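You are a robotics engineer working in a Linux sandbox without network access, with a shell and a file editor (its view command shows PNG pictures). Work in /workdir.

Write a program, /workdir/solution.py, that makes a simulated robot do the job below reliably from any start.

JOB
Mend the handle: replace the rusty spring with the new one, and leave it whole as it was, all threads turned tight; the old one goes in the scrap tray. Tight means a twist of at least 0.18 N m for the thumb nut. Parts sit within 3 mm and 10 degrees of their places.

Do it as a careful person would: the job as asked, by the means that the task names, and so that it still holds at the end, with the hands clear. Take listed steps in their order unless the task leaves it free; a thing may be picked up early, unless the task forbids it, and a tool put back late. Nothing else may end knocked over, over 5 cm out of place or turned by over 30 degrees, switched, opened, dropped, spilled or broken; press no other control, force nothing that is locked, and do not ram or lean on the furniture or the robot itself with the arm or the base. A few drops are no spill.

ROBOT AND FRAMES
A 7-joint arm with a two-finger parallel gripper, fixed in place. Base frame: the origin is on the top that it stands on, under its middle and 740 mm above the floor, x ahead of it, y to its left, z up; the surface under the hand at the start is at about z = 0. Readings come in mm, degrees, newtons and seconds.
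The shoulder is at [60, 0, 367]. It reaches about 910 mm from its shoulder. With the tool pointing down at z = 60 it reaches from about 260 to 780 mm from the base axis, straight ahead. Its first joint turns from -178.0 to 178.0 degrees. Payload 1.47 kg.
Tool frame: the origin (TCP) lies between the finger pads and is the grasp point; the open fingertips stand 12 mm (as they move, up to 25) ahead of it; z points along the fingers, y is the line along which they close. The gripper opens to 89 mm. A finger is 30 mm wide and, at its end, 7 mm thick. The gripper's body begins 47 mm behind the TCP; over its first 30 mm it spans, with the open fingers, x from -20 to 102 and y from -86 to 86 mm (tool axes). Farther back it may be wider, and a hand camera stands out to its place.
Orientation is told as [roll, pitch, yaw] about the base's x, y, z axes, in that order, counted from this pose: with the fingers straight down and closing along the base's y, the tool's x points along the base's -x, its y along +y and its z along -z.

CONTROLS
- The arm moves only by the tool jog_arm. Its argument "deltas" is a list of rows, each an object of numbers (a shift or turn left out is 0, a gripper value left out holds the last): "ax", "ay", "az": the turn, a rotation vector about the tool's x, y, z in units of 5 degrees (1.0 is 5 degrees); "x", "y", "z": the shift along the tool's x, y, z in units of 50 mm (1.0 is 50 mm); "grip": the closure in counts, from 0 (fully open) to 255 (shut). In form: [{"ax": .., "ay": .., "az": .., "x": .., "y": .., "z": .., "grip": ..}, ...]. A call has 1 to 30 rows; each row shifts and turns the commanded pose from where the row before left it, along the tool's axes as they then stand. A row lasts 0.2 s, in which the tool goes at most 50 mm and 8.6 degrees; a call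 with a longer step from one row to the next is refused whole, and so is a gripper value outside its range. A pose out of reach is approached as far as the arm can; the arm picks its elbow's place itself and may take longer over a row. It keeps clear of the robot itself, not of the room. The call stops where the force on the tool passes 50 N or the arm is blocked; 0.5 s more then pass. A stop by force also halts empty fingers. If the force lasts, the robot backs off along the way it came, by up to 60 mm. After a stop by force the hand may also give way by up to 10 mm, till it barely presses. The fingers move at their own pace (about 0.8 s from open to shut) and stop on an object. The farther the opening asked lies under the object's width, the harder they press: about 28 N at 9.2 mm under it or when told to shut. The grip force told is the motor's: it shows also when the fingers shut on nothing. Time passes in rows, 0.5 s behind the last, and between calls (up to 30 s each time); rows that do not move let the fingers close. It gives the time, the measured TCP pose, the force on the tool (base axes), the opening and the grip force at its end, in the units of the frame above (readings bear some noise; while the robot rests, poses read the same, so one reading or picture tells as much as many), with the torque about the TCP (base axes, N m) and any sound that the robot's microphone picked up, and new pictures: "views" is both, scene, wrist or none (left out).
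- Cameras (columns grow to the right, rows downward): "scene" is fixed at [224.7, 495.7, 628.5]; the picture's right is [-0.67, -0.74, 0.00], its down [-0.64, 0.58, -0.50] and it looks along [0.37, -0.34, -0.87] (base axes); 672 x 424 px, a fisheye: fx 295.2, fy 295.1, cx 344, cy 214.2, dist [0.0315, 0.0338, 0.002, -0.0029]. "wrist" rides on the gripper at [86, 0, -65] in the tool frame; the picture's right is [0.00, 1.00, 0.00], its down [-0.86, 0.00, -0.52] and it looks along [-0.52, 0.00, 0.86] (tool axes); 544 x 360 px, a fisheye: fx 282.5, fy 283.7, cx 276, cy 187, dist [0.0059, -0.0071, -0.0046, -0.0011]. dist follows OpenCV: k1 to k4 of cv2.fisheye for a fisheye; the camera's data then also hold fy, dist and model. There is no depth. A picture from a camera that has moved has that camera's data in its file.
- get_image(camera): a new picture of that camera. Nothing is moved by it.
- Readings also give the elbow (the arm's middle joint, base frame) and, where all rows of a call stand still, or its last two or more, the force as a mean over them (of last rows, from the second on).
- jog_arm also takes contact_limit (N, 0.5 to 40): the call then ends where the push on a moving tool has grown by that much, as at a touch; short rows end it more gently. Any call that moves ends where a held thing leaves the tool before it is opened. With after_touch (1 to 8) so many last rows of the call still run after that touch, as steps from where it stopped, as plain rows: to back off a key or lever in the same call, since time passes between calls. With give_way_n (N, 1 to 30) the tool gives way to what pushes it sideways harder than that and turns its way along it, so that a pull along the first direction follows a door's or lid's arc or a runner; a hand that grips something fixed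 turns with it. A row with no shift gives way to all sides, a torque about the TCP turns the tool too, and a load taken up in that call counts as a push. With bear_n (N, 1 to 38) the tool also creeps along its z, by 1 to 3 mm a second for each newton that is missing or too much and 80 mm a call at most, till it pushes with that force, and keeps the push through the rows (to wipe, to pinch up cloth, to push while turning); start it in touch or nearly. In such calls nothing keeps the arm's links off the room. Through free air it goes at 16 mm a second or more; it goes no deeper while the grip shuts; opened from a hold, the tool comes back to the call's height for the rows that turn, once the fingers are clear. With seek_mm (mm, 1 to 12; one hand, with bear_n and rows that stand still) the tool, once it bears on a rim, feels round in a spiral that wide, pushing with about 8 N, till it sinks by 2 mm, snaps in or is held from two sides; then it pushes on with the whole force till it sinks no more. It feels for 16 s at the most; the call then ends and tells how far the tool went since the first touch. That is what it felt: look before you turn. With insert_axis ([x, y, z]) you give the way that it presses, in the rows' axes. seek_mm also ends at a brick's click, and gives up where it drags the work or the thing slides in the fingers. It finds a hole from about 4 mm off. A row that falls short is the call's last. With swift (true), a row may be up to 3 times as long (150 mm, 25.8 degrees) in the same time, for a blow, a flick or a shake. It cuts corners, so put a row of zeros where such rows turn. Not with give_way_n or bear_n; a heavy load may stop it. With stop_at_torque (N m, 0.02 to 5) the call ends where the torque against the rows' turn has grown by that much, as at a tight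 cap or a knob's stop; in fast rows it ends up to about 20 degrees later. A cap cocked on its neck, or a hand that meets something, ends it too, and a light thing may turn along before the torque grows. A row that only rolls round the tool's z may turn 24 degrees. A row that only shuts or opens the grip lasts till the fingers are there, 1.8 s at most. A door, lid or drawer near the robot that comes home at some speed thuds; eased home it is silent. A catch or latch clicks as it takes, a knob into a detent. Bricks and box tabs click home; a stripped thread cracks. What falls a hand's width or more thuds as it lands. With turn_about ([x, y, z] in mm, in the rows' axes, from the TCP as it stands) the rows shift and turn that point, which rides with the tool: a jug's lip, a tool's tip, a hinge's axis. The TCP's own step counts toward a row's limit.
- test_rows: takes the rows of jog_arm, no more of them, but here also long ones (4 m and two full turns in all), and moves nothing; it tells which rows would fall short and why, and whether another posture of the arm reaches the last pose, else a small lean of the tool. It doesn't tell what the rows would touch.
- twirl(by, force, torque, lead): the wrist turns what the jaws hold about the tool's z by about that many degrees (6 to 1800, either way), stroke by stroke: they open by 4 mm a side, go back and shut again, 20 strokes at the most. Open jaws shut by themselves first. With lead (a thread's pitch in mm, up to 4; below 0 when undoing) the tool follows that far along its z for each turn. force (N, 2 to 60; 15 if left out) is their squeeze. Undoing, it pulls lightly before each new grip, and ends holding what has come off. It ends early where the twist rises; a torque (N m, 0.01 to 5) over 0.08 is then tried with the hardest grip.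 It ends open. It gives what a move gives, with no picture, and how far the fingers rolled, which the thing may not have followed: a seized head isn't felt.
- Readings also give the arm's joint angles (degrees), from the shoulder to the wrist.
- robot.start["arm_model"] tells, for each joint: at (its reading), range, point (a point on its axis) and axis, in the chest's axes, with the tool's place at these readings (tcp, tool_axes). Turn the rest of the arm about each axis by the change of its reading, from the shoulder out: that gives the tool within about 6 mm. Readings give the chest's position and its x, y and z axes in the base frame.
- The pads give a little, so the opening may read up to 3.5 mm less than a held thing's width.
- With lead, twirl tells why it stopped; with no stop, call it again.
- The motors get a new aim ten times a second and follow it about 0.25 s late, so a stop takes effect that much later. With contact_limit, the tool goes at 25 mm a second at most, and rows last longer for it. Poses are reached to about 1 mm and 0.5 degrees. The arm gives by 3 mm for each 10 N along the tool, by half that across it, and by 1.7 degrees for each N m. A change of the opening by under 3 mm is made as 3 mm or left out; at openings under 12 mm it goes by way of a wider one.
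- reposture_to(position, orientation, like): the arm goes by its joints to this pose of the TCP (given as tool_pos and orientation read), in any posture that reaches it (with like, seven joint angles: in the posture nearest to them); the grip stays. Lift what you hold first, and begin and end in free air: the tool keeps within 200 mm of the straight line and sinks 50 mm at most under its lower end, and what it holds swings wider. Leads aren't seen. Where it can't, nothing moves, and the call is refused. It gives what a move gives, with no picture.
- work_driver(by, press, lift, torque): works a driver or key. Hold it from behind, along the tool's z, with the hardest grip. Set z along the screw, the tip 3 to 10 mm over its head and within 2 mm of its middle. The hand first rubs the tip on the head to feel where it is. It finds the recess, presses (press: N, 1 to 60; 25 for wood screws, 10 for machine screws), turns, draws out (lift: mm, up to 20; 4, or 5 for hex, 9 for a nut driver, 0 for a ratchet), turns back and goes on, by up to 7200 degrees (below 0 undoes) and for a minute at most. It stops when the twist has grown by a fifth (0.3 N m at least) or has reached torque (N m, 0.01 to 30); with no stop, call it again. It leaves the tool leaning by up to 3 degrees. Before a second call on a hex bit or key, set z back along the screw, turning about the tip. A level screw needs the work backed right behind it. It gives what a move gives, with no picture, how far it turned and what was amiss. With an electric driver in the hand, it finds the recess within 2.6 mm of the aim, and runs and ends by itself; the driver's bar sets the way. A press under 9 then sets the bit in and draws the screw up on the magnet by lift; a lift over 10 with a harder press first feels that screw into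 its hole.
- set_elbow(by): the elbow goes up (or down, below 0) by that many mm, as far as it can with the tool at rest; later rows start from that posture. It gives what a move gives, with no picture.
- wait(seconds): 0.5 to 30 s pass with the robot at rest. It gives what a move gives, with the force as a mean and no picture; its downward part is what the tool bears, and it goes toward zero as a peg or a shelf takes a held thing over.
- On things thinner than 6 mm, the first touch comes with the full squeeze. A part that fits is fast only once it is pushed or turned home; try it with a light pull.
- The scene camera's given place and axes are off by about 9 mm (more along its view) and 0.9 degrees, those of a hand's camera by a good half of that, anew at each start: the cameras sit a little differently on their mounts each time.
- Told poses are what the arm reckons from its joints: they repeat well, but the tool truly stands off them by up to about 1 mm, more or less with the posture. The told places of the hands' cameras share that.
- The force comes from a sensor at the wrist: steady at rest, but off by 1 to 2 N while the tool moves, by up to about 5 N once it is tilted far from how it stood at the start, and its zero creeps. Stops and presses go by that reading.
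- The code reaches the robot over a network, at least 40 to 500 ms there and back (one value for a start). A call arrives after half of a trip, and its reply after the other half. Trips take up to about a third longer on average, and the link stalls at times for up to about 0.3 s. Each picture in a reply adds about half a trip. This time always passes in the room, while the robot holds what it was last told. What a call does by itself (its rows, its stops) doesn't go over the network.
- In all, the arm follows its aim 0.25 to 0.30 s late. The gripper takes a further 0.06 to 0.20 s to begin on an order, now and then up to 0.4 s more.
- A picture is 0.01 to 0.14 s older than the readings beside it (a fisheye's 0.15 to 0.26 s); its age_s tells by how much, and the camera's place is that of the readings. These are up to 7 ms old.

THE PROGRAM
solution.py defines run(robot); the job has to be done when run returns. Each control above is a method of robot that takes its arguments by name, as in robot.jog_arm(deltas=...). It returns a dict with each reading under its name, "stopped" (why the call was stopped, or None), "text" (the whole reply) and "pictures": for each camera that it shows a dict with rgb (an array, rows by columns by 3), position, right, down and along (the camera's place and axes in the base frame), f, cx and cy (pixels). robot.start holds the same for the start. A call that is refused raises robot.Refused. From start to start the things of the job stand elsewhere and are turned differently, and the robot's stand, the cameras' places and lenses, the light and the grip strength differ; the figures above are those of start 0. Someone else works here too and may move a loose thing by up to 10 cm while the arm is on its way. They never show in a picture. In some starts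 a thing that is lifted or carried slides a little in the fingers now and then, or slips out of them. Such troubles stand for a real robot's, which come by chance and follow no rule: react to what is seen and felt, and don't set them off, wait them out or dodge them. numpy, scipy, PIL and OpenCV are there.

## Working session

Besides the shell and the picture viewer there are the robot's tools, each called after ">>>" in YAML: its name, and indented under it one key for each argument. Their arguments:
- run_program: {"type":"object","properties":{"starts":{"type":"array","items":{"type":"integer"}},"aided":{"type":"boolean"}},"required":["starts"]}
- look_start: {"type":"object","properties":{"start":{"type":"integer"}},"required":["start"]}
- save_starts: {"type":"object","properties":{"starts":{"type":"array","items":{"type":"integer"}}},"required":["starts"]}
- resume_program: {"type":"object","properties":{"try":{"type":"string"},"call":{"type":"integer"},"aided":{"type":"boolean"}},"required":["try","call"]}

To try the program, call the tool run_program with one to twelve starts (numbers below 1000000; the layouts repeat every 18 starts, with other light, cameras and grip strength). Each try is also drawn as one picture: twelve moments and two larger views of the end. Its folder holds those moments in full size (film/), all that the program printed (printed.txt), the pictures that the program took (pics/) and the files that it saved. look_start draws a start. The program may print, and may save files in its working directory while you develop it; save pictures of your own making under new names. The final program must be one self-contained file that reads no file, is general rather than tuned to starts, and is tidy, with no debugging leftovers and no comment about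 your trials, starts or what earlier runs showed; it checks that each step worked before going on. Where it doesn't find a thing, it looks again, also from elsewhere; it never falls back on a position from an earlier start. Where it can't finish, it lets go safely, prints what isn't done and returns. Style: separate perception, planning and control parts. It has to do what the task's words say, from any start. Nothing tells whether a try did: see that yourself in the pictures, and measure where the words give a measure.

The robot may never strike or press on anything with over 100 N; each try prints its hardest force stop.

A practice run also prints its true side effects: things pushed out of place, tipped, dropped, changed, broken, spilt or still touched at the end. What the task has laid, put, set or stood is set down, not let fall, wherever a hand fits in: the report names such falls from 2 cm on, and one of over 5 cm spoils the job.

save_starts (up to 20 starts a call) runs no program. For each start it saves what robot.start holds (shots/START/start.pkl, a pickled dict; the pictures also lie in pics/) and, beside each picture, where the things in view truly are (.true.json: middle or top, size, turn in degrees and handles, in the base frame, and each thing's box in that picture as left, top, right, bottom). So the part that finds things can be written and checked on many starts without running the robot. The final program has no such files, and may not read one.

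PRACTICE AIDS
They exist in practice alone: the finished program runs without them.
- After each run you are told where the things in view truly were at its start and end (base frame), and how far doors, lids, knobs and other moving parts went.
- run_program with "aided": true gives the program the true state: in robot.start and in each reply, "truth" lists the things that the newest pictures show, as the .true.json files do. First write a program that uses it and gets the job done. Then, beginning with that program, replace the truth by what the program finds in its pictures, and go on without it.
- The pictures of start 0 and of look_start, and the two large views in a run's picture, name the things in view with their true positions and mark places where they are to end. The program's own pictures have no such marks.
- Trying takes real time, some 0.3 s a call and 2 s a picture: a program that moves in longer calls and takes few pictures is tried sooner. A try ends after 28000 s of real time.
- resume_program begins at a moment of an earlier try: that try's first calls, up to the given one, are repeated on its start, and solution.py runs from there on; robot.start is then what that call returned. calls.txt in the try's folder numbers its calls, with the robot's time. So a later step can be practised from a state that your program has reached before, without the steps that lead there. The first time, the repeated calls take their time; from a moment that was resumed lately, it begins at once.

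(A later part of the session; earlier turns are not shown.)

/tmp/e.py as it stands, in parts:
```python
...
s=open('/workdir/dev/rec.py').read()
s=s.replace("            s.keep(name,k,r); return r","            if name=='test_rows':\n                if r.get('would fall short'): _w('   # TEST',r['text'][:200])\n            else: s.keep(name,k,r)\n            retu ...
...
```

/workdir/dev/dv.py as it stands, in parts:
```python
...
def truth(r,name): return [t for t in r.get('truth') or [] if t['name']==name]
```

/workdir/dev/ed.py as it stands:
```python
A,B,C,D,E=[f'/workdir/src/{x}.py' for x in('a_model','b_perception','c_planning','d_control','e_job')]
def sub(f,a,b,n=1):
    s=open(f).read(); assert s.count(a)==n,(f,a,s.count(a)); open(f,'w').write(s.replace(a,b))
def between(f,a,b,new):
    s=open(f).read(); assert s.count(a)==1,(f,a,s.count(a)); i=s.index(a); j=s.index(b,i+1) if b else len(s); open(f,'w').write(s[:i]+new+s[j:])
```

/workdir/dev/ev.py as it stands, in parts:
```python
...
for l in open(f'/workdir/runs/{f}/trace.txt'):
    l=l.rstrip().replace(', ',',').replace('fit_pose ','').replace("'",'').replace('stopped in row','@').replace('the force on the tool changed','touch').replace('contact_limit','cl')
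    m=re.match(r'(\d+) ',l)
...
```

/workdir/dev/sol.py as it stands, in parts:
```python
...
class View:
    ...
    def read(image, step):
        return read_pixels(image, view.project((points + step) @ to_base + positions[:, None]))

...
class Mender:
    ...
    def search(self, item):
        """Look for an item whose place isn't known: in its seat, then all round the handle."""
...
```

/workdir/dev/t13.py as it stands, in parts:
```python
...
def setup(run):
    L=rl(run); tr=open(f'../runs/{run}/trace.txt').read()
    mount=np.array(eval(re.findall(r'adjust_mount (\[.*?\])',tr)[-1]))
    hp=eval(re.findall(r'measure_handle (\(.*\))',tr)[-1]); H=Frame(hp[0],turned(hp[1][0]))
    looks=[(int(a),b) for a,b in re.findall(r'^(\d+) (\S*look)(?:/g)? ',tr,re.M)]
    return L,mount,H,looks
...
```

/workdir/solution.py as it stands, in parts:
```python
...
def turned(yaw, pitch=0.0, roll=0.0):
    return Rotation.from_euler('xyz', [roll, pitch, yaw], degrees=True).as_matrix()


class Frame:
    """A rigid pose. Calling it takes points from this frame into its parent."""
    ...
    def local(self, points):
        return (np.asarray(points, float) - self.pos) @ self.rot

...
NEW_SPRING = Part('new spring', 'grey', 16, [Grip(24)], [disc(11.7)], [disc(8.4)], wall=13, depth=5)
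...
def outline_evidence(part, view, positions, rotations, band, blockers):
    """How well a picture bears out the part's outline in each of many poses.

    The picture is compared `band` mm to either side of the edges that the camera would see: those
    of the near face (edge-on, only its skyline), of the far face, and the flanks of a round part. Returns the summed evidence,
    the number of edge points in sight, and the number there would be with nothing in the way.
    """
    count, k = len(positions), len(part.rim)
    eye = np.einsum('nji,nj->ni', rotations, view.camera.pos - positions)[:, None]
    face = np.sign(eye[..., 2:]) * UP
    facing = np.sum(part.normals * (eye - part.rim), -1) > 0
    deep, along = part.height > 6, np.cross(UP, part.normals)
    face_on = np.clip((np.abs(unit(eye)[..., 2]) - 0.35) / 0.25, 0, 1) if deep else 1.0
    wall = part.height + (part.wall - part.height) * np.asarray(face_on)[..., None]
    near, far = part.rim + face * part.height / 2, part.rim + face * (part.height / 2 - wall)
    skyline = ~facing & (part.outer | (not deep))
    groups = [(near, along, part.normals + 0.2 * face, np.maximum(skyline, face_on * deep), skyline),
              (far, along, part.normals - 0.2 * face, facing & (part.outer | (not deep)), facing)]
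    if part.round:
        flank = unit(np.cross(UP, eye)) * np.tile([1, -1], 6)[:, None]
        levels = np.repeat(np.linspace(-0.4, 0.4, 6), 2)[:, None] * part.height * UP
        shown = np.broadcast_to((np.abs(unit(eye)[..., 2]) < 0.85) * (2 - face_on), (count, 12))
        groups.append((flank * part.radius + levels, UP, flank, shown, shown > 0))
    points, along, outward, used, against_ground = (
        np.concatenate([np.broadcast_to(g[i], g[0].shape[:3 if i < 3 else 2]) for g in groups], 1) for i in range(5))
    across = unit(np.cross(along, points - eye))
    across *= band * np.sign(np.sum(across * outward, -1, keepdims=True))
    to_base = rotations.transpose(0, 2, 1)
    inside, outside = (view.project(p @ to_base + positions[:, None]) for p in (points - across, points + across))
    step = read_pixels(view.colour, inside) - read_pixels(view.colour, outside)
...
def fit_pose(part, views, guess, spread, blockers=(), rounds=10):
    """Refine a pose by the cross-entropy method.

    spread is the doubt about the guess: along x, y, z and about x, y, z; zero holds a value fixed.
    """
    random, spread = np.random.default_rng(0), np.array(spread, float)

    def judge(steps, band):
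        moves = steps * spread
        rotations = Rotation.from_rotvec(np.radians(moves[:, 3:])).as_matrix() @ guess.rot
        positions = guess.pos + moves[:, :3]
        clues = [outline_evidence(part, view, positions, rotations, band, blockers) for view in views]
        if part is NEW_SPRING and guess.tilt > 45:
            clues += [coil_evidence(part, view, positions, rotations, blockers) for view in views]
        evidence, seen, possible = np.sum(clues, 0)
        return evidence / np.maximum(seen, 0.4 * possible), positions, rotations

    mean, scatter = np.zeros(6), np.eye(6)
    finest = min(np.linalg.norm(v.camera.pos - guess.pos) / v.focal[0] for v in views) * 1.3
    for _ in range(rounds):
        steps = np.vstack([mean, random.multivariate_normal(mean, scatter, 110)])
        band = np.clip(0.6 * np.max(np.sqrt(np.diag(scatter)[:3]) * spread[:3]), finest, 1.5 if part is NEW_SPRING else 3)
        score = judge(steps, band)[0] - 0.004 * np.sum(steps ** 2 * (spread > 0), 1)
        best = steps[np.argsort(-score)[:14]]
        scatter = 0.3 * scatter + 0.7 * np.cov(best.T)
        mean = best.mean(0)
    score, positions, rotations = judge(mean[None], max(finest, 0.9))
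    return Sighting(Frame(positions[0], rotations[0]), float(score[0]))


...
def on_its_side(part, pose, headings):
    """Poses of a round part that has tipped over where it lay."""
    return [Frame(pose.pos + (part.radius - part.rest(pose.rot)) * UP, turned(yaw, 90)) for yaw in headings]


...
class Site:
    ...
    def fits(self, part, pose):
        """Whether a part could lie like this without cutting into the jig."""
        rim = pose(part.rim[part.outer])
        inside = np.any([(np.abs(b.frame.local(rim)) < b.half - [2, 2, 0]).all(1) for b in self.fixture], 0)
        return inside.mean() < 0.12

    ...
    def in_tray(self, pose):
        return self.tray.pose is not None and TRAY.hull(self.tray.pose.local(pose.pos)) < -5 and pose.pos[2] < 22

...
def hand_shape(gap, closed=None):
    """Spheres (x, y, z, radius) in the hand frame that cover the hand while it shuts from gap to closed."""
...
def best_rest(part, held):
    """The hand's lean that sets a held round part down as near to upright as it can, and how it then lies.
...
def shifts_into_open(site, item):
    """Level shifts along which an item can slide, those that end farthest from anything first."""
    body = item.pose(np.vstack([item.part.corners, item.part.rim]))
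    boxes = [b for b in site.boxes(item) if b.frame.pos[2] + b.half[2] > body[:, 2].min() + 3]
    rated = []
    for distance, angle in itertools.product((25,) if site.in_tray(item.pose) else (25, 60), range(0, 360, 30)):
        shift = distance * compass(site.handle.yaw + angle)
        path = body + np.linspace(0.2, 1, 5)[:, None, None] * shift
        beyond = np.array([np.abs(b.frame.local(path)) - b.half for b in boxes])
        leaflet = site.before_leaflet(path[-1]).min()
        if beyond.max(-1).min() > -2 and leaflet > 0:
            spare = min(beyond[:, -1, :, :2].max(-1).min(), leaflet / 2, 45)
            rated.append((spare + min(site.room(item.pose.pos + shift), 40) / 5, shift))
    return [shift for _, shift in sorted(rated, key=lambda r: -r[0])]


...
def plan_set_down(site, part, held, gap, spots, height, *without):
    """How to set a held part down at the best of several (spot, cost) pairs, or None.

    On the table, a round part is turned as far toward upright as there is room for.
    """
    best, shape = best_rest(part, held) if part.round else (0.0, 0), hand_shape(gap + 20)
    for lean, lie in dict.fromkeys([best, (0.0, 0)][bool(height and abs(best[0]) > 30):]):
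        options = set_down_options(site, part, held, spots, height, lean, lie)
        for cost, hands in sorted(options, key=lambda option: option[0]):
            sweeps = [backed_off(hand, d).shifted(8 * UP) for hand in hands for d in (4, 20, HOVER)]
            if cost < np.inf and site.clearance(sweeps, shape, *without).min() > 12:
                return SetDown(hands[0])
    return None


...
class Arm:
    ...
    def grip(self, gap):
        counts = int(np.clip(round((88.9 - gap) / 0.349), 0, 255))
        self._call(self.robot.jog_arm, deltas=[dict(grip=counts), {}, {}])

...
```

```bash
cd /workdir && for r in 017_* 019_* 022_* 023_* 025_*; do :; done; for d in runs/017_* runs/019_* runs/022_* runs/023_* runs/025_*; do python3 - $d <<'EOF'
import sys,re
d=sys.argv[1]; L=open(d+'/trace.txt').read().split('\n'); out=[]
for i,l in enumerate(L):
    inj='INJECT rusty' in l
    nat=('left the' in l and l.split(' ')[1].startswith('scrap') and 'INJECT' not in L[i-1]+L[i-2])
    if inj or nat:
        m=re.search(r't\d+ \[(.*?)\]',L[i+inj]); 
        land=next((re.search(r'\(\[(.*?)\]',x).group(1) for x in L[i:] if 'fit_pose rusty spring n3' in x and float(re.search(r' s(-?\d\.\d\d)',x).group(1))>.5),None)
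        out.append(('I' if inj else 'NAT')+' z'+(m.group(1).split(', ')[2] if m else '')+'->'+str(land).replace(' ',''))
if out: print(d[5:],' '.join(out))
EOF
done; n=$(grep -n 'INJECT thumb' runs/025_start27/trace.txt | tail -1 | cut -d: -f1); awk -v n=$n 'NR>=n' runs/025_start27/trace.txt | grep -v ' n7 \|search/\|inspect/\|settle' | head -44 | sed -E 's/ j \[[^]]*\]//; s/, /,/g; s/\/g / /; s/stopped in row/@/; s/the force on the tool changed/touch/; s/\{.by.*\}//' | cut -c1-190
```

```text
019_start36 I z149.9->442.9,39.1,75.3 I z79.5->565.1,215.6,11.8
022_start21 I z78.2->720.8,-252.5,14.5 I z68.0->660.7,-246.5,11.7 I z150.2->704.9,-236.4,10.9
022_start41 I z145.2->297.9,-28.5,74.5 I z150.6->235.6,52.1,9.5 I z73.6->226.8,114.2,9.7 I z103.2->329.4,130.4,6.6 I z50.9->329.1,129.2,6.4
022_start49 I z149.7->164.3,461.1,7.1 I z72.9->258.7,479.5,6.3 I z150.8->169.1,552.0,15.3 I z57.5->171.4,554.4,15.3 I z63.6->169.5,557.8,15.9 I z145.4->None
022_start50 I z140.2->240.1,-285.3,74.7
023_start21 I z77.6->660.1,-234.8,11.6
023_start41 I z145.8->297.3,-28.4,74.8 I z149.8->371.1,86.6,6.9 I z75.9->331.4,73.1,10.1 I z107.3->344.6,101.0,7.0 I z50.4->345.1,100.7,6.5
023_start42 I z64.3->305.6,148.0,11.1 I z101.2->303.0,151.0,11.2 I z61.4->299.3,148.3,10.6 I z63.7->300.2,149.2,11.1
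023_start49 I z77.5->149.2,546.9,12.0 I z77.5->147.8,546.6,11.5 I z148.8->173.3,558.6,15.2 I z80.8->154.0,548.9,14.8 I z69.9->134.0,544.0,11.3 I z76.7->149.4,565.5,14.2
023_start50 I z140.3->239.1,-283.4,75.2
025_start19 I z125.4->341.4,-180.8,75.9 I z145.2->343.2,-182.4,75.8 I z150.7->409.9,-64.5,6.4 I z77.5->545.6,-146.1,11.4 I z113.8->544.3,-147.0,11.2 I z76.3->544.7,-147.0,11.7
025_start21 I z77.9->690.6,-246.9,11.2 I z62.9->694.8,-264.7,11.5 I z142.5->698.5,-257.2,11.5
025_start27 I z150.1->380.1,-250.7,15.2
025_start49 I z130.4->181.6,338.0,75.1 I z140.1->182.8,342.4,74.6 I z150.3->156.7,490.6,23.9 I z89.4->149.0,454.5,6.8 I z57.9->148.6,453.7,6.8 I z76.6->147.5,545.6,11.4
   # INJECT thumb nut
380 fit_nut/lower_into/travel/move t1272 [347.8,-343.1,130.7] [0.1,0.0,135.0] F [-0.5,0.6,0.4] g 38.9  
381 fit_nut/lower_into/travel/move t1273 [348.1,-343.2,130.5] [0.0,0.0,135.0] F [-0.4,0.3,0.7] g 14.1  
382 recover/grip t1275 [348.1,-343.2,130.5] [0.0,0.0,135.0] F [-0.2,0.4,0.5] g 34.0  
383 recover/move t1277 [348.6,-343.6,150.7] [0.0,0.0,135.0] F [-0.3,0.6,0.6] g 34.0 {'contact_limit': 20} 
384 recover/move t1278 [348.8,-343.7,149.4] [0.0,0.0,135.0] F [-0.3,0.3,0.7] g 34.0 {'contact_limit': 20} 
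   # fit_pose thumb nut n3 ([222.7,-280.4,110.7],[44.4,88.7,-14.7]) d[-0.4,-0.1,0.1] s0.12 0.3s
   # fit_pose thumb nut n3 ([344.1,-343.8,11.1],[-179.9,-2.8,-0.5]) d[0.0,-0.1,0.1] s0.90 0.3s
   # fit_pose thumb nut n3 ([344.2,-344.0,11.5],[-9.9,2.3,0.3]) d[-0.0,0.0,-0.0] s0.90 0.2s
   # plan_grasp (([344.2,-344.0,27.6],[132.2,0.0,0.0]),42) 0.2s
418 fit_nut/fetch/pick_up/hover_over/grip t1356 [343.6,-344.0,150.2] [0.1,0.0,-175.6] F [-0.4,0.3,0.3] g 42.2  
419 fit_nut/fetch/pick_up/hover_over/travel/move t1358 [343.9,-344.1,72.5] [0.1,-0.1,132.1] F [-0.4,-0.3,0.8] g 42.2  
420 fit_nut/fetch/pick_up/hover_over/look t1359 [343.6,-343.4,72.4] [0.1,-0.1,132.3] F [-0.6,0.3,0.7] g 42.2 {'views': 'wrist'} 
   # fit_pose thumb nut n1 ([344.1,-343.9,10.5],[-17.8,0.0,0.0]) d[-0.1,0.2,0.0] s0.94 0.1s
423 fit_nut/fetch/pick_up/feel_down/move t1363 [344.1,-344.1,34.1] [-0.3,0.1,132.3] F [-0.3,-0.1,0.8] g 42.2 {'contact_limit': 6} 
424 fit_nut/fetch/pick_up/feel_down/move t1365 [344.5,-343.9,27.4] [-0.4,0.1,132.2] F [-0.6,0.2,0.5] g 42.2 {'contact_limit': 3} 
425 fit_nut/fetch/pick_up/clasp/grip t1366 [344.3,-344.0,27.7] [-0.1,0.0,132.0] F [-0.8,0.2,0.9] g 25.2  
426 fit_nut/fetch/pick_up/rise/move t1368 [343.9,-343.8,72.3] [-0.1,0.0,131.9] F [-0.3,0.0,0.1] g 25.2  
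427 fit_nut/lower_into/travel/move t1370 [343.8,-343.2,150.1] [-0.1,0.0,132.0] F [-0.1,0.5,-0.3] g 25.2  
428 fit_nut/lower_into/travel/move t1372 [226.2,-282.8,150.2] [0.1,0.0,179.9] F [-0.4,0.1,-0.2] g 25.2  
429 fit_nut/lower_into/check_hold/look t1373 [226.4,-282.8,149.9] [0.1,0.1,179.9] F [-0.4,-0.1,-0.2] g 25.2 {'views': 'wrist'} 
   # fit_pose thumb nut n1 ([225.6,-283.0,132.7],[30.1,0.0,-0.2]) d[-0.6,-0.1,0.0] s0.93 0.1s
432 fit_nut/lower_into/feel_down/move t1377 [225.7,-283.1,135.9] [0.0,0.0,179.9] F [-0.4,0.0,0.1] g 25.2 {'contact_limit': 6} 
433 fit_nut/lower_into/feel_down/move t1379 [226.5,-282.9,127.7] [0.0,0.1,-179.7] F [0.5,-0.6,-0.3] g 25.2 {'contact_limit': 3} @ 6: touch by as much as was asked; the commanded pose now lie
434 fit_nut/screw_down/turn_nut/twirl t1400 [228.1,-278.2,131.1] [0.0,0.0,150.0] F [-0.4,0.4,0.9] g 0.0  fingers rolled: 210.0 | stopped: the grip shut on nothing
435 recover/grip t1401 [228.1,-278.2,131.1] [0.0,0.0,150.0] F [-0.4,0.3,0.8] g 34.0  
436 recover/move t1403 [228.2,-277.8,149.4] [0.0,0.1,150.0] F [-0.7,0.1,0.8] g 34.0 {'contact_limit': 20} 
437 recover/move t1404 [228.3,-278.0,150.5] [0.0,0.0,150.0] F [-0.4,0.2,0.5] g 34.0 {'contact_limit': 20} 
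   # fit_pose thumb nut n3 ([230.7,-284.6,104.7],[178.8,-2.2,53.8]) d[-0.3,-0.2,-0.5] s0.18 0.3s
   # fit_pose thumb nut n3 ([296.1,-217.5,7.0],[179.2,-0.3,-1.8]) d[-0.0,0.0,0.1] s0.87 0.3s
   # fit_pose thumb nut n3 ([296.0,-217.4,6.9],[94.4,-1.3,-178.9]) d[0.0,0.0,0.1] s0.88 0.3s
   # plan_grasp (([308.4,-214.2,26.7],[14.7,58.0,-0.0]),42) 0.5s
471 fit_nut/fetch/pick_up/hover_over/grip t1482 [296.3,-217.8,150.1] [0.3,-0.1,-72.7] F [-0.2,-0.2,0.6] g 42.5  
472 fit_nut/fetch/pick_up/hover_over/travel/move t1483 [295.5,-217.9,320.3] [0.4,-0.2,-72.7] F [0.1,0.4,0.6] g 42.5  
473 fit_nut/fetch/pick_up/hover_over/travel/move t1491 [331.3,-208.6,320.3] [0.0,41.4,92.2] F [-0.4,-0.3,0.8] g 42.5  
474 fit_nut/fetch/pick_up/hover_over/travel/move t1494 [346.1,-204.4,319.7] [0.0,58.2,14.7] F [-0.1,0.0,1.1] g 42.5  
475 fit_nut/fetch/pick_up/hover_over/travel/move t1496 [345.0,-203.9,50.5] [0.2,58.1,14.7] F [-0.1,-0.3,1.7] g 42.5  
476 fit_nut/fetch/pick_up/hover_over/look t1497 [344.4,-203.9,50.8] [0.2,58.0,14.7] F [-0.1,-0.2,1.4] g 42.5 {'views': 'wrist'} 
   # fit_pose thumb nut n1 ([295.6,-217.3,4.5],[134.7,0.0,180.0]) d[-0.4,0.2,0.0] s0.89 0.4s
479 fit_nut/fetch/pick_up/feel_down/move t1502 [312.7,-212.9,29.6] [0.2,58.1,15.2] F [-0.5,0.0,1.0] g 42.5 {'contact_limit': 6} 
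480 fit_nut/fetch/pick_up/feel_down/move t1503 [309.6,-213.4,27.1] [0.1,57.8,15.2] F [-0.3,-0.4,1.6] g 42.5 {'contact_limit': 3} @ 3: touch by as much as was asked; the commanded pose now li
481 fit_nut/fetch/pick_up/feel_down/move t1504 [308.1,-214.5,27.3] [-0.5,58.0,14.1] F [-0.1,-0.3,1.2] g 42.5 {'contact_limit': 5} 
482 fit_nut/fetch/pick_up/clasp/grip t1506 [308.1,-214.3,27.4] [-0.3,58.0,14.2] F [-0.4,0.3,1.4] g 25.2  
483 fit_nut/fetch/pick_up/rise/move t1508 [345.1,-204.4,51.6] [-0.4,58.0,14.1] F [-0.3,-0.5,0.6] g 25.2  
```

```bash
cd /workdir/dev && cat > t29.py <<'EOF'
from t13 import *
L,mount,H,looks=setup('025_start19'); ims=[]
A=[i for i,n in looks if n.startswith('fit_plate') and ('hover' in n or 'check_hold' in n)][:2]
for i in A: print(i,truth(L[i][2],'latch tongue'))
ims=[L[i][2]['pictures']['wrist']['rgb'][60:360,130:430,::-1] for i in A]
L,mount,H,looks=setup('017_start19')
A=[i for i,n in looks if n.startswith('fit_plate') and ('hover' in n or 'check_hold' in n)][:2]
for i in A: print(i,truth(L[i][2],'latch tongue'))
ims+=[L[i][2]['pictures']['wrist']['rgb'][60:360,130:430,::-1] for i in A]
cv2.imwrite('/tmp/a.png',np.hstack(ims))
EOF
python3 t29.py
```

```text
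382 [{'name': 'latch tongue', 'centre': [445.0, -304.0, 2.0], 'size': [36.0, 56.0, 4.0], 'yaw': 49.0, 'tilt': 180, 'foot_top_z': [0.0, 4.0]}]
392 [{'name': 'latch tongue', 'centre': [340.0, -193.0, 131.0], 'size': [36.0, 56.0, 4.0], 'yaw': 0.0, 'tilt': 180, 'foot_top_z': [128.0, 133.0]}]
151 [{'name': 'latch tongue', 'centre': [520.0, -293.0, 2.0], 'size': [36.0, 56.0, 4.0], 'yaw': 180.0, 'tilt': 0, 'foot_top_z': [0.0, 4.0]}]
160 [{'name': 'latch tongue', 'centre': [340.0, -194.0, 130.0], 'size': [36.0, 56.0, 4.0], 'yaw': 179.0, 'tilt': 0, 'foot_top_z': [128.0, 132.0]}]
```

View /tmp/a.png

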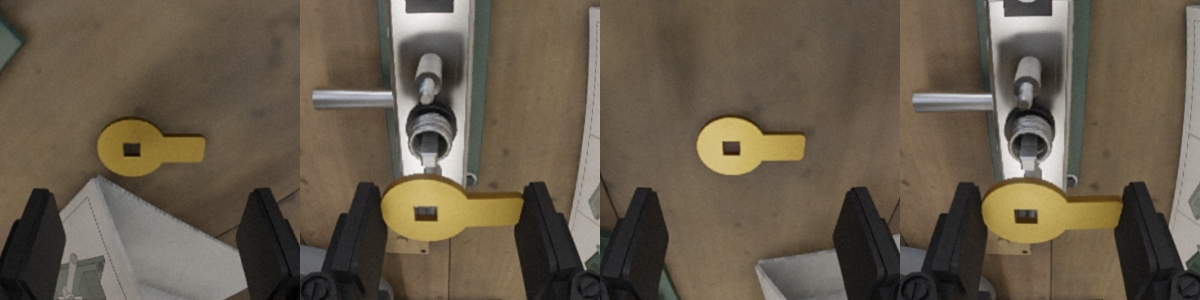

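```bash
cd /workdir && cat dev/build.py; awk 'length>120{print FILENAME":"FNR": "$0}' src/*.py; cat > dev/lint.py <<'EOF'
import ast,sys
src=open('/workdir/dev/sol.py').read(); T=ast.parse(src)
loads=[n.id for n in ast.walk(T) if isinstance(n,ast.Name) and isinstance(n.ctx,ast.Load)]+[n.attr for n in ast.walk(T) if isinstance(n,ast.Attribute) and isinstance(n.ctx,ast.Load)]
for n in ast.walk(T):
    if isinstance(n,(ast.FunctionDef,ast.ClassDef)) and n.name not in loads and not n.name.startswith('__') and n.name!='run': print('unused def',n.name)
    if isinstance(n,ast.Attribute) and isinstance(n.ctx,ast.Store) and n.attr not in loads: print('unused attr',n.attr)
    if isinstance(n,ast.FunctionDef):
        L={m.id for m in ast.walk(n) if isinstance(m,ast.Name) and isinstance(m.ctx,ast.Load)}
        for m in ast.walk(n):
            if isinstance(m,ast.Name) and isinstance(m.ctx,ast.Store) and m.id not in L and m.id!='_': print('unused local',n.name,m.id)
        for a in n.args.args:
            if a.arg not in L and a.arg!='self': print('unused arg',n.name,a.arg)
for n in T.body:
    for m in ast.walk(n) if isinstance(n,ast.Assign) else []:
        if isinstance(m,ast.Name) and isinstance(m.ctx,ast.Store) and m.id not in loads: print('unused global',m.id)
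    if isinstance(n,(ast.Import,ast.ImportFrom)):
        for a in n.names:
            if (a.asname or a.name) not in loads: print('unused import',a.name)
import builtins
defined={n.name for n in ast.walk(T) if isinstance(n,(ast.FunctionDef,ast.ClassDef,ast.ExceptHandler))}|{n.id for n in ast.walk(T) if isinstance(n,ast.Name) and isinstance(n.ctx,ast.Store)}|{n.arg for n in ast.walk(T) if isinstance(n,ast.arg)}|{n.asname or n.name for n in ast.walk(T) if isinstance(n,ast.alias)}|set(dir(builtins))
print('undefined',{n.id for n in ast.walk(T) if isinstance(n,ast.Name)}-defined, 'lines',src.count('\n'))
EOF
python3 dev/lint.py
```

```text
import sys,glob,os
d=os.path.dirname(os.path.abspath(__file__))+'/..'
s=''.join(open(f).read() for f in sorted(glob.glob(d+'/src/*.py')))
open(d+'/dev/sol.py','w').write(s)
if len(sys.argv)>1:
    open(d+'/solution.py','w').write(s+(''.join(open(d+'/dev/'+f).read() for f in sys.argv[1:] if f!='final')))
src/b_perception.py:237:     of the near face (edge-on, only its skyline), of the far face, and the flanks of a round part. Returns the summed evidence,
src/b_perception.py:319:         band = np.clip(0.6 * np.max(np.sqrt(np.diag(scatter)[:3]) * spread[:3]), finest, 1.5 if part is NEW_SPRING else 3)
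src/b_perception.py:373:         fits += [fit_pose(part, views, pose, (3, 3, 0, 0, 0, 25), blockers, 6) for pose in on_its_side(part, guess, (0, 60, 120))]
src/b_perception.py:433:     sheet = ndimage.binary_opening((wood < 0.3) & (cv2.blur(paper, (5, 5)) > 0.3) & (axis[:, None] > 50), np.ones((9, 9)))
src/c_planning.py:73:         cells = np.clip(np.searchsorted(self.table.axis, self.handle.local(points)[..., :2]), 0, len(self.table.axis) - 1)
src/c_planning.py:197:         hands = [Frame(a.pos + t * (b.pos - a.pos), turned(*(first + t * (last - first)))) for t in np.linspace(0, 1, 14)]
src/c_planning.py:377:     """(cost, hand poses) for each spot and heading: the pose that lets go and, on the table, the one of the next grip."""
src/e_job.py:92:         return sorted((fit for fit in fits if fit.score > 0.3 and site.fits(part, fit.pose)), key=lambda fit: -fit.score)
unused local outline_evidence k
undefined set() lines 1810
```

```bash
cd /workdir && cat > /tmp/e.py <<'EOF'
import sys; sys.path.insert(0,'/workdir/dev')
from ed import *
between(B,"    The picture is compared `band`","    eye = np.einsum('nji,nj->ni', rotations, view.camera.pos - positions)[:, None]\n    face",'''    The picture is compared `band` mm to either side of the edges that the camera would see: those
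    of the near face (edge-on, only its skyline), of the far face, and the flanks of a round part.
    Returns the summed evidence, the number of edge points in sight, and the number there would be
    with nothing in the way.
    """
''')
sub(B,"(count, 12))","(len(positions), 12))")
sub(B,"    for _ in range(rounds):\n","    widest = 1.5 if part is NEW_SPRING else 3\n    for _ in range(rounds):\n")
sub(B,"finest, 1.5 if part is NEW_SPRING else 3)","finest, widest)")
sub(B,"        fits += [fit_pose(part, views, pose, (3, 3, 0, 0, 0, 25), blockers, 6) for pose in on_its_side(part, guess, (0, 60, 120))]\n","        fits += [fit_pose(part, views, pose, (3, 3, 0, 0, 0, 25), blockers, 6)\n                 for pose in on_its_side(part, guess, (0, 60, 120))]\n")
sub(B,"    sheet = ndimage.binary_opening((wood < 0.3) & (cv2.blur(paper, (5, 5)) > 0.3) & (axis[:, None] > 50), np.ones((9, 9)))\n","    printed = (wood < 0.3) & (cv2.blur(paper, (5, 5)) > 0.3) & (axis[:, None] > 50)\n    sheet = ndimage.binary_opening(printed, np.ones((9, 9)))\n")
sub(C,"        cells = np.clip(np.searchsorted(self.table.axis, self.handle.local(points)[..., :2]), 0, len(self.table.axis) - 1)\n","        cells = np.searchsorted(self.table.axis[:-1], self.handle.local(points)[..., :2])\n")
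sub(C,"        hands = [Frame(a.pos + t * (b.pos - a.pos), turned(*(first + t * (last - first)))) for t in np.linspace(0, 1, 14)]\n","        hands = [Frame(pos, turned(*angles))\n                 for pos, angles in zip(np.linspace(a.pos, b.pos, 14), np.linspace(first, last, 14))]\n")
sub(C,'''"""(cost, hand poses) for each spot and heading: the pose that lets go and, on the table, the one of the next grip."""''','''"""(cost, hand poses) for each spot and heading: the pose that lets go, then perhaps that of the next grip."""''')
sub(E,"        return sorted((fit for fit in fits if fit.score > 0.3 and site.fits(part, fit.pose)), key=lambda fit: -fit.score)\n","        likely = [fit for fit in fits if fit.score > 0.3 and site.fits(part, fit.pose)]\n        return sorted(likely, key=lambda fit: -fit.score)\n")
sub(C,'''    best, shape = best_rest(part, held) if part.round else (0.0, 0), hand_shape(gap + 20)
    for lean, lie in dict.fromkeys([best, (0.0, 0)][bool(height and abs(best[0]) > 30):]):
''','''    as_held, shape = (0.0, 0), hand_shape(gap + 20)
    best = best_rest(part, held) if part.round else as_held
    if height and abs(best[0]) > 30:
        best = as_held
    for lean, lie in dict.fromkeys([best, as_held]):
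''')
sub(C,"    for distance, angle in itertools.product((25,) if site.in_tray(item.pose) else (25, 60), range(0, 360, 30)):\n","    distances = (25,) if site.in_tray(item.pose) else (25, 60)\n    for distance, angle in itertools.product(distances, range(0, 360, 30)):\n")
EOF
python3 /tmp/e.py && python3 dev/build.py final && python3 dev/lint.py; awk 'length>120{print FILENAME":"FNR}' solution.py; grep -n -i 'truth\|open(\|pickle\|start [0-9]\|trial\|debug' solution.py; cp -r src /tmp/src_v5; md5sum solution.py
```

```text
undefined set() lines 1819
374:    def misfit(trial):
377:            view.mount(trial)
381:        return np.r_[(ends[0] - ends[1])[:, :2].ravel(), trial / expected]
970:def shifts_into_open(site, item):
1008:    for shift in shifts_into_open(site, item)[:10]:
ff0c252d6697b181e03f0c3afe8a27c7  solution.py
```

>>> run_program:
  starts: [100,101,102,103,104,105,106,107,108,109,110,111]
  aided: false

```text
start 100: the program ran to its end; ended at 1654 s after 504 calls; force stops 0; side effects: none; picture: runs/026_start100/film.png
truly, at the start (base frame, mm): spring seat middle [490.0, -231.0, 65.0], turned -45.0 degrees; new spring middle [641.0, -326.0, 8.0], turned 127.0 degrees; latch tongue middle [497.0, -224.0, 87.0], turned -45.0 degrees; bridge plate middle [490.0, -231.0, 92.0], turned -45.0 degrees; thumb nut middle [465.0, -206.0, 102.0], turned -45.0 degrees; thumb nut middle [515.0, -257.0, 102.0], turned -45.0 degrees; handle scrap top [320.0, -111.0, 4.0], turned -42.0 degrees; scrap tray middle [320.0, -111.0, 12.0], turned -42.0 degrees; handle leaflet middle [697.0, -166.0, 133.0], turned -46.0 degrees
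truly, at the end (base frame, mm): spring seat middle [490.0, -231.0, 65.0], turned -45.0 degrees; new spring middle [641.0, -326.0, 8.0], turned 127.0 degrees; latch tongue middle [497.0, -224.0, 87.0], turned -45.0 degrees; bridge plate middle [474.0, -310.0, 20.0], turned -32.0 degrees; thumb nut middle [363.0, -274.0, 8.0], turned -130.0 degrees; thumb nut middle [448.0, -359.0, 8.0], turned 135.0 degrees; handle scrap top [320.0, -111.0, 4.0], turned -42.0 degrees; handle leaflet middle [697.0, -166.0, 133.0], turned -46.0 degrees; green lock lever middle [758.0, -574.0, 23.0], turned -45.0 degrees; blue lock lever middle [800.0, -532.0, 23.0], turned -45.0 degrees; red lock lever middle [843.0, -489.0, 23.0], turned -45.0 degrees; white lock lever middle [830.0, -643.0, 23.0], turned -45.0 degrees; black lock lever middle [872.0, -601.0, 23.0], turned -45.0 degrees; purple lock lever middle [915.0, -559.0, 23.0], turned -45.0 degrees; scrap tray middle [320.0, -111.0, 12.0], turned -42.0 degrees
bridge plate: the part slipped out of the fingers
bridge plate: the bridge plate was not found
bridge plate: the bridge plate was not found
bridge plate: the arm did not reach its pose
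bridge plate: the bridge plate was not found
bridge plate: the bridge plate was not found
bridge plate: the arm did not reach its pose
bridge plate: the bridge plate was not found
Stopped because the bridge plate was not found. Not done: take off the bridge plate; take off the latch tongue; put the rusty spring in the scrap tray; fit the new spring; refit the latch tongue; refit the bridge plate; screw the thumb nut tight; screw the thumb nut tight.

start 101: the program ran to its end; ended at 1203 s after 285 calls; force stops 0; side effects: none; picture: runs/026_start101/film.png
truly, at the start (base frame, mm): spring seat middle [340.0, -183.0, 65.0], turned 180.0 degrees; new spring middle [403.0, -255.0, 8.0], turned 46.0 degrees; latch tongue middle [340.0, -193.0, 87.0], turned 180.0 degrees; bridge plate middle [340.0, -183.0, 92.0], turned -180.0 degrees; thumb nut middle [376.0, -183.0, 102.0], turned -180.0 degrees; thumb nut middle [304.0, -183.0, 102.0], turned -180.0 degrees; rusty spring middle [340.0, -183.0, 77.0], turned 180.0 degrees; handle scrap top [545.0, -148.0, 4.0], turned -177.0 degrees; scrap tray middle [545.0, -148.0, 12.0], turned -177.0 degrees
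truly, at the end (base frame, mm): spring seat middle [340.0, -183.0, 65.0], turned 180.0 degrees; new spring middle [340.0, -183.0, 77.0], turned 133.0 degrees; latch tongue middle [340.0, -193.0, 87.0], turned 179.0 degrees; bridge plate middle [340.0, -183.0, 92.0], turned -180.0 degrees; thumb nut middle [376.0, -183.0, 101.0], turned 154.0 degrees; thumb nut middle [304.0, -183.0, 102.0], turned 176.0 degrees; rusty spring middle [546.0, -147.0, 12.0], turned 180.0 degrees; handle scrap top [545.0, -148.0, 4.0], turned -177.0 degrees; handle leaflet middle [216.0, -426.0, 133.0], turned 172.0 degrees; scrap tray middle [545.0, -148.0, 12.0], turned -177.0 degrees
The handle is mended.

start 102: the program ran to its end; ended at 1229 s after 318 calls; force stops 0; side effects: none; picture: runs/026_start102/film.png
truly, at the start (base frame, mm): new spring middle [319.0, -219.0, 8.0], turned -108.0 degrees; latch tongue middle [240.0, -293.0, 87.0], turned 180.0 degrees; bridge plate middle [240.0, -283.0, 92.0], turned -180.0 degrees; thumb nut middle [276.0, -283.0, 102.0], turned -180.0 degrees; thumb nut middle [204.0, -283.0, 102.0], turned -180.0 degrees; handle scrap top [445.0, -248.0, 4.0], turned -177.0 degrees; handle leaflet middle [327.0, -548.0, 133.0], turned -174.0 degrees
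truly, at the end (base frame, mm): latch tongue middle [240.0, -293.0, 87.0], turned 179.0 degrees; bridge plate middle [240.0, -284.0, 92.0], turned 180.0 degrees; thumb nut middle [276.0, -283.0, 101.0], turned -102.0 degrees; thumb nut middle [204.0, -283.0, 102.0], turned 0.0 degrees; rusty spring middle [447.0, -248.0, 12.0], turned 180.0 degrees; handle scrap top [445.0, -248.0, 4.0], turned -177.0 degrees; scrap tray middle [445.0, -248.0, 12.0], turned -177.0 degrees; handle leaflet middle [327.0, -548.0, 133.0], turned -174.0 degrees
thumb nut: the thumb nut has slid in the fingers
The handle is mended.

start 103: the program ran to its end; ended at 1237 s after 337 calls; force stops 0; side effects: none; picture: runs/026_start103/film.png
truly, at the start (base frame, mm): new spring middle [119.0, 275.0, 8.0], turned 72.0 degrees; latch tongue middle [193.0, 340.0, 87.0], turned -90.0 degrees; bridge plate middle [183.0, 340.0, 92.0], turned -90.0 degrees; thumb nut middle [183.0, 376.0, 102.0], turned -90.0 degrees; thumb nut middle [183.0, 304.0, 102.0], turned -90.0 degrees; handle scrap top [148.0, 545.0, 4.0], turned -87.0 degrees; handle leaflet middle [422.0, 353.0, 133.0], turned -107.0 degrees; scrap tray middle [148.0, 545.0, 12.0], turned -87.0 degrees
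truly, at the end (base frame, mm): latch tongue middle [193.0, 340.0, 87.0], turned -91.0 degrees; bridge plate middle [183.0, 340.0, 92.0], turned -91.0 degrees; thumb nut middle [183.0, 376.0, 101.0], turned -115.0 degrees; thumb nut middle [183.0, 304.0, 102.0], turned -102.0 degrees; rusty spring middle [147.0, 547.0, 12.0], turned -83.0 degrees; handle scrap top [148.0, 545.0, 4.0], turned -87.0 degrees; handle leaflet middle [422.0, 353.0, 133.0], turned -107.0 degrees; scrap tray middle [148.0, 545.0, 12.0], turned -87.0 degrees
The handle is mended.

start 104: the program ran to its end; ended at 1594 s after 464 calls; force stops 0; side effects: none; picture: runs/026_start104/film.png
truly, at the start (base frame, mm): new spring middle [353.0, -251.0, 8.0], turned 3.0 degrees; latch tongue middle [240.0, -293.0, 87.0], turned 180.0 degrees; bridge plate middle [240.0, -283.0, 92.0], turned -180.0 degrees; thumb nut middle [276.0, -283.0, 102.0], turned -180.0 degrees; thumb nut middle [204.0, -283.0, 102.0], turned -180.0 degrees; handle scrap top [445.0, -248.0, 4.0], turned -177.0 degrees; scrap tray middle [445.0, -248.0, 12.0], turned -177.0 degrees; handle leaflet middle [230.0, -522.0, 133.0], turned 175.0 degrees
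truly, at the end (base frame, mm): latch tongue middle [240.0, -293.0, 87.0], turned 179.0 degrees; bridge plate middle [240.0, -283.0, 92.0], turned 180.0 degrees; thumb nut middle [276.0, -283.0, 101.0], turned 179.0 degrees; thumb nut middle [204.0, -283.0, 102.0], turned -61.0 degrees; rusty spring middle [449.0, -247.0, 12.0], turned 171.0 degrees; handle scrap top [449.0, -248.0, 4.0], turned -179.0 degrees; handle leaflet middle [230.0, -522.0, 133.0], turned 175.0 degrees; scrap tray middle [449.0, -248.0, 12.0], turned -179.0 degrees
thumb nut: the part slipped out of the fingers
bridge plate: the part slipped out of the fingers
The handle is mended.

start 105: the program ran to its end; ended at 1262 s after 304 calls; force stops 0; side effects: none; picture: runs/026_start105/film.png
truly, at the start (base frame, mm): new spring middle [461.0, 60.0, 12.0], turned -46.0 degrees; latch tongue middle [377.0, 33.0, 87.0], turned -135.0 degrees; bridge plate middle [370.0, 40.0, 92.0], turned -135.0 degrees; thumb nut middle [395.0, 66.0, 102.0], turned -135.0 degrees; thumb nut middle [344.0, 15.0, 102.0], turned -135.0 degrees; handle scrap top [490.0, 210.0, 4.0], turned -132.0 degrees; scrap tray middle [490.0, 210.0, 12.0], turned -132.0 degrees; handle leaflet middle [542.0, -185.0, 133.0], turned -139.0 degrees
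truly, at the end (base frame, mm): latch tongue middle [377.0, 33.0, 87.0], turned -137.0 degrees; bridge plate middle [370.0, 40.0, 92.0], turned -135.0 degrees; thumb nut middle [395.0, 66.0, 101.0], turned -48.0 degrees; thumb nut middle [344.0, 15.0, 102.0], turned -123.0 degrees; rusty spring middle [491.0, 211.0, 12.0], turned -135.0 degrees; handle scrap top [490.0, 210.0, 4.0], turned -132.0 degrees; scrap tray middle [490.0, 210.0, 12.0], turned -132.0 degrees; handle leaflet middle [542.0, -185.0, 133.0], turned -139.0 degrees
The handle is mended.

start 106: the program ran to its end; ended at 1221 s after 286 calls; force stops 0; side effects: none; picture: runs/026_start106/film.png
truly, at the start (base frame, mm): spring seat middle [370.0, 111.0, 65.0], turned -135.0 degrees; new spring middle [473.0, 121.0, 8.0], turned 83.0 degrees; latch tongue middle [377.0, 104.0, 87.0], turned -135.0 degrees; bridge plate middle [370.0, 111.0, 92.0], turned -135.0 degrees; thumb nut middle [395.0, 136.0, 102.0], turned -135.0 degrees; thumb nut middle [344.0, 85.0, 102.0], turned -135.0 degrees; rusty spring middle [370.0, 111.0, 77.0], turned -135.0 degrees; handle scrap top [490.0, 281.0, 4.0], turned -132.0 degrees; handle leaflet middle [614.0, 15.0, 133.0], turned -140.0 degrees
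truly, at the end (base frame, mm): latch tongue middle [377.0, 104.0, 87.0], turned -136.0 degrees; bridge plate middle [370.0, 111.0, 92.0], turned -135.0 degrees; thumb nut middle [395.0, 136.0, 101.0], turned -157.0 degrees; thumb nut middle [344.0, 85.0, 102.0], turned -143.0 degrees; rusty spring middle [490.0, 282.0, 12.0], turned -135.0 degrees; handle scrap top [490.0, 281.0, 4.0], turned -132.0 degrees; handle leaflet middle [614.0, 15.0, 133.0], turned -140.0 degrees; scrap tray middle [490.0, 281.0, 12.0], turned -132.0 degrees
The handle is mended.

start 107: the program ran to its end; ended at 1184 s after 315 calls; force stops 0; side effects: none; picture: runs/026_start107/film.png
truly, at the start (base frame, mm): spring seat middle [547.0, 217.0, 65.0], turned -135.0 degrees; new spring middle [650.0, 269.0, 12.0], turned -143.0 degrees; latch tongue middle [554.0, 210.0, 87.0], turned -135.0 degrees; bridge plate middle [547.0, 217.0, 92.0], turned -135.0 degrees; thumb nut middle [572.0, 242.0, 102.0], turned -135.0 degrees; thumb nut middle [521.0, 192.0, 102.0], turned -135.0 degrees; rusty spring middle [547.0, 217.0, 77.0], turned -135.0 degrees; handle scrap top [667.0, 387.0, 4.0], turned -132.0 degrees
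truly, at the end (base frame, mm): spring seat middle [546.0, 217.0, 65.0], turned -135.0 degrees; latch tongue middle [554.0, 210.0, 87.0], turned -136.0 degrees; bridge plate middle [547.0, 218.0, 92.0], turned -135.0 degrees; thumb nut middle [572.0, 242.0, 101.0], turned 38.0 degrees; thumb nut middle [521.0, 192.0, 102.0], turned 31.0 degrees; rusty spring middle [669.0, 388.0, 12.0], turned -135.0 degrees; handle scrap top [667.0, 387.0, 4.0], turned -132.0 degrees; scrap tray middle [667.0, 387.0, 12.0], turned -132.0 degrees; handle leaflet middle [698.0, -44.0, 133.0], turned -135.0 degrees
The handle is mended.

start 108: the program ran to its end; ended at 1161 s after 288 calls; force stops 0; side effects: none; picture: runs/026_start108/film.png
truly, at the start (base frame, mm): spring seat middle [441.0, 40.0, 65.0], turned -135.0 degrees; new spring middle [494.0, 161.0, 8.0], turned -41.0 degrees; latch tongue middle [448.0, 33.0, 87.0], turned -135.0 degrees; bridge plate middle [441.0, 40.0, 92.0], turned -135.0 degrees; thumb nut middle [466.0, 66.0, 102.0], turned -135.0 degrees; thumb nut middle [415.0, 15.0, 102.0], turned -135.0 degrees; rusty spring middle [441.0, 40.0, 77.0], turned -135.0 degrees; handle scrap top [561.0, 210.0, 4.0], turned -132.0 degrees; scrap tray middle [561.0, 210.0, 12.0], turned -132.0 degrees; handle leaflet middle [563.0, -108.0, 133.0], turned -134.0 degrees
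truly, at the end (base frame, mm): latch tongue middle [447.0, 33.0, 87.0], turned -136.0 degrees; bridge plate middle [441.0, 40.0, 92.0], turned -136.0 degrees; thumb nut middle [466.0, 66.0, 101.0], turned -135.0 degrees; thumb nut middle [415.0, 15.0, 102.0], turned -122.0 degrees; rusty spring middle [560.0, 210.0, 12.0], turned -124.0 degrees; handle scrap top [561.0, 210.0, 4.0], turned -132.0 degrees; handle leaflet middle [563.0, -108.0, 133.0], turned -134.0 degrees; scrap tray middle [561.0, 210.0, 12.0], turned -132.0 degrees
The handle is mended.

start 109: the program ran to its end; ended at 1285 s after 350 calls; force stops 0; side effects: none; picture: runs/026_start109/film.png
truly, at the start (base frame, mm): spring seat middle [340.0, -183.0, 65.0], turned 180.0 degrees; new spring middle [168.0, -247.0, 8.0], turned -31.0 degrees; latch tongue middle [340.0, -193.0, 87.0], turned 180.0 degrees; bridge plate middle [340.0, -183.0, 92.0], turned -180.0 degrees; thumb nut middle [376.0, -183.0, 102.0], turned -180.0 degrees; thumb nut middle [304.0, -183.0, 102.0], turned -180.0 degrees; handle scrap top [545.0, -148.0, 4.0], turned -177.0 degrees; scrap tray middle [545.0, -148.0, 12.0], turned -177.0 degrees; handle leaflet middle [218.0, -428.0, 133.0], turned -170.0 degrees
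truly, at the end (base frame, mm): spring seat middle [340.0, -183.0, 65.0], turned -180.0 degrees; new spring middle [340.0, -182.0, 77.0], turned 32.0 degrees; latch tongue middle [340.0, -193.0, 87.0], turned 180.0 degrees; bridge plate middle [341.0, -183.0, 92.0], turned 180.0 degrees; thumb nut middle [376.0, -183.0, 101.0], turned 162.0 degrees; thumb nut middle [304.0, -183.0, 102.0], turned -171.0 degrees; rusty spring middle [547.0, -148.0, 12.0], turned 180.0 degrees; handle scrap top [545.0, -148.0, 4.0], turned -177.0 degrees; handle leaflet middle [218.0, -428.0, 133.0], turned -170.0 degrees; scrap tray middle [545.0, -148.0, 12.0], turned -177.0 degrees
The handle is mended.

start 110: the program ran to its end; ended at 1158 s after 296 calls; force stops 0; side effects: none; picture: runs/026_start110/film.png
truly, at the start (base frame, mm): spring seat middle [283.0, 390.0, 65.0], turned -90.0 degrees; new spring middle [322.0, 250.0, 8.0], turned -151.0 degrees; latch tongue middle [293.0, 390.0, 87.0], turned -90.0 degrees; bridge plate middle [283.0, 390.0, 92.0], turned -90.0 degrees; thumb nut middle [283.0, 426.0, 102.0], turned -90.0 degrees; thumb nut middle [283.0, 354.0, 102.0], turned -90.0 degrees; handle scrap top [248.0, 595.0, 4.0], turned -87.0 degrees; red lock lever middle [351.0, -42.0, 23.0], turned -90.0 degrees; blue lock lever middle [290.0, -42.0, 23.0], turned -90.0 degrees; handle leaflet middle [530.0, 475.0, 133.0], turned -81.0 degrees; green lock lever middle [230.0, -42.0, 23.0], turned -90.0 degrees; purple lock lever middle [352.0, -142.0, 23.0], turned -90.0 degrees; black lock lever middle [291.0, -142.0, 23.0], turned -90.0 degrees
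truly, at the end (base frame, mm): latch tongue middle [293.0, 390.0, 87.0], turned -91.0 degrees; bridge plate middle [283.0, 390.0, 92.0], turned -90.0 degrees; thumb nut middle [283.0, 426.0, 101.0], turned -90.0 degrees; thumb nut middle [283.0, 354.0, 102.0], turned -76.0 degrees; rusty spring middle [248.0, 596.0, 12.0], turned -90.0 degrees; handle scrap top [248.0, 595.0, 4.0], turned -87.0 degrees; handle leaflet middle [530.0, 475.0, 133.0], turned -81.0 degrees; scrap tray middle [248.0, 595.0, 12.0], turned -87.0 degrees
The handle is mended.

start 111: the program ran to its end; ended at 1260 s after 369 calls; force stops 0; side effects: none; picture: runs/026_start111/film.png
truly, at the start (base frame, mm): new spring middle [535.0, -337.0, 8.0], turned 91.0 degrees; latch tongue middle [490.0, -293.0, 87.0], turned 180.0 degrees; bridge plate middle [490.0, -283.0, 92.0], turned -180.0 degrees; thumb nut middle [526.0, -283.0, 102.0], turned -180.0 degrees; thumb nut middle [454.0, -283.0, 102.0], turned -180.0 degrees; handle scrap top [695.0, -248.0, 4.0], turned -177.0 degrees; handle leaflet middle [466.0, -486.0, 133.0], turned 179.0 degrees
truly, at the end (base frame, mm): latch tongue middle [490.0, -293.0, 87.0], turned 180.0 degrees; bridge plate middle [490.0, -283.0, 92.0], turned 180.0 degrees; thumb nut middle [526.0, -283.0, 101.0], turned -172.0 degrees; thumb nut middle [454.0, -283.0, 102.0], turned -80.0 degrees; rusty spring middle [696.0, -248.0, 12.0], turned -180.0 degrees; handle scrap top [695.0, -248.0, 4.0], turned -177.0 degrees; handle leaflet middle [466.0, -486.0, 133.0], turned 179.0 degrees; scrap tray middle [695.0, -248.0, 12.0], turned -177.0 degrees
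thumb nut: the part slipped out of the fingers
bridge plate: the part slipped out of the fingers
bridge plate: the part slipped out of the fingers
The handle is mended.
```

```bash
cd /workdir; cp solution.py /workdir/dev/solution_v5.py; ls runs/026_start100 runs/026_start100/pics | head -20; ls runs/026_start100/pics | wc -l; grep -n -i 'left\|thud' runs/026_start100/calls.txt | head -5 | cut -c1-300; sed -n '95,97p' runs/026_start100/calls.txt | cut -c1-300
```

```text
runs/026_start100:
calls.txt
film
film.png
pics
printed.txt
solution.py

runs/026_start100/pics:
000_scene.json
000_scene.png
000_wrist.json
000_wrist.png
005_wrist.json
005_wrist.png
008_wrist.json
008_wrist.png
010_wrist.json
010_wrist.png
013_wrist.json
416
95 584.6 s jog_arm
96 588.4 s jog_arm
97 589.6 s jog_arm
```

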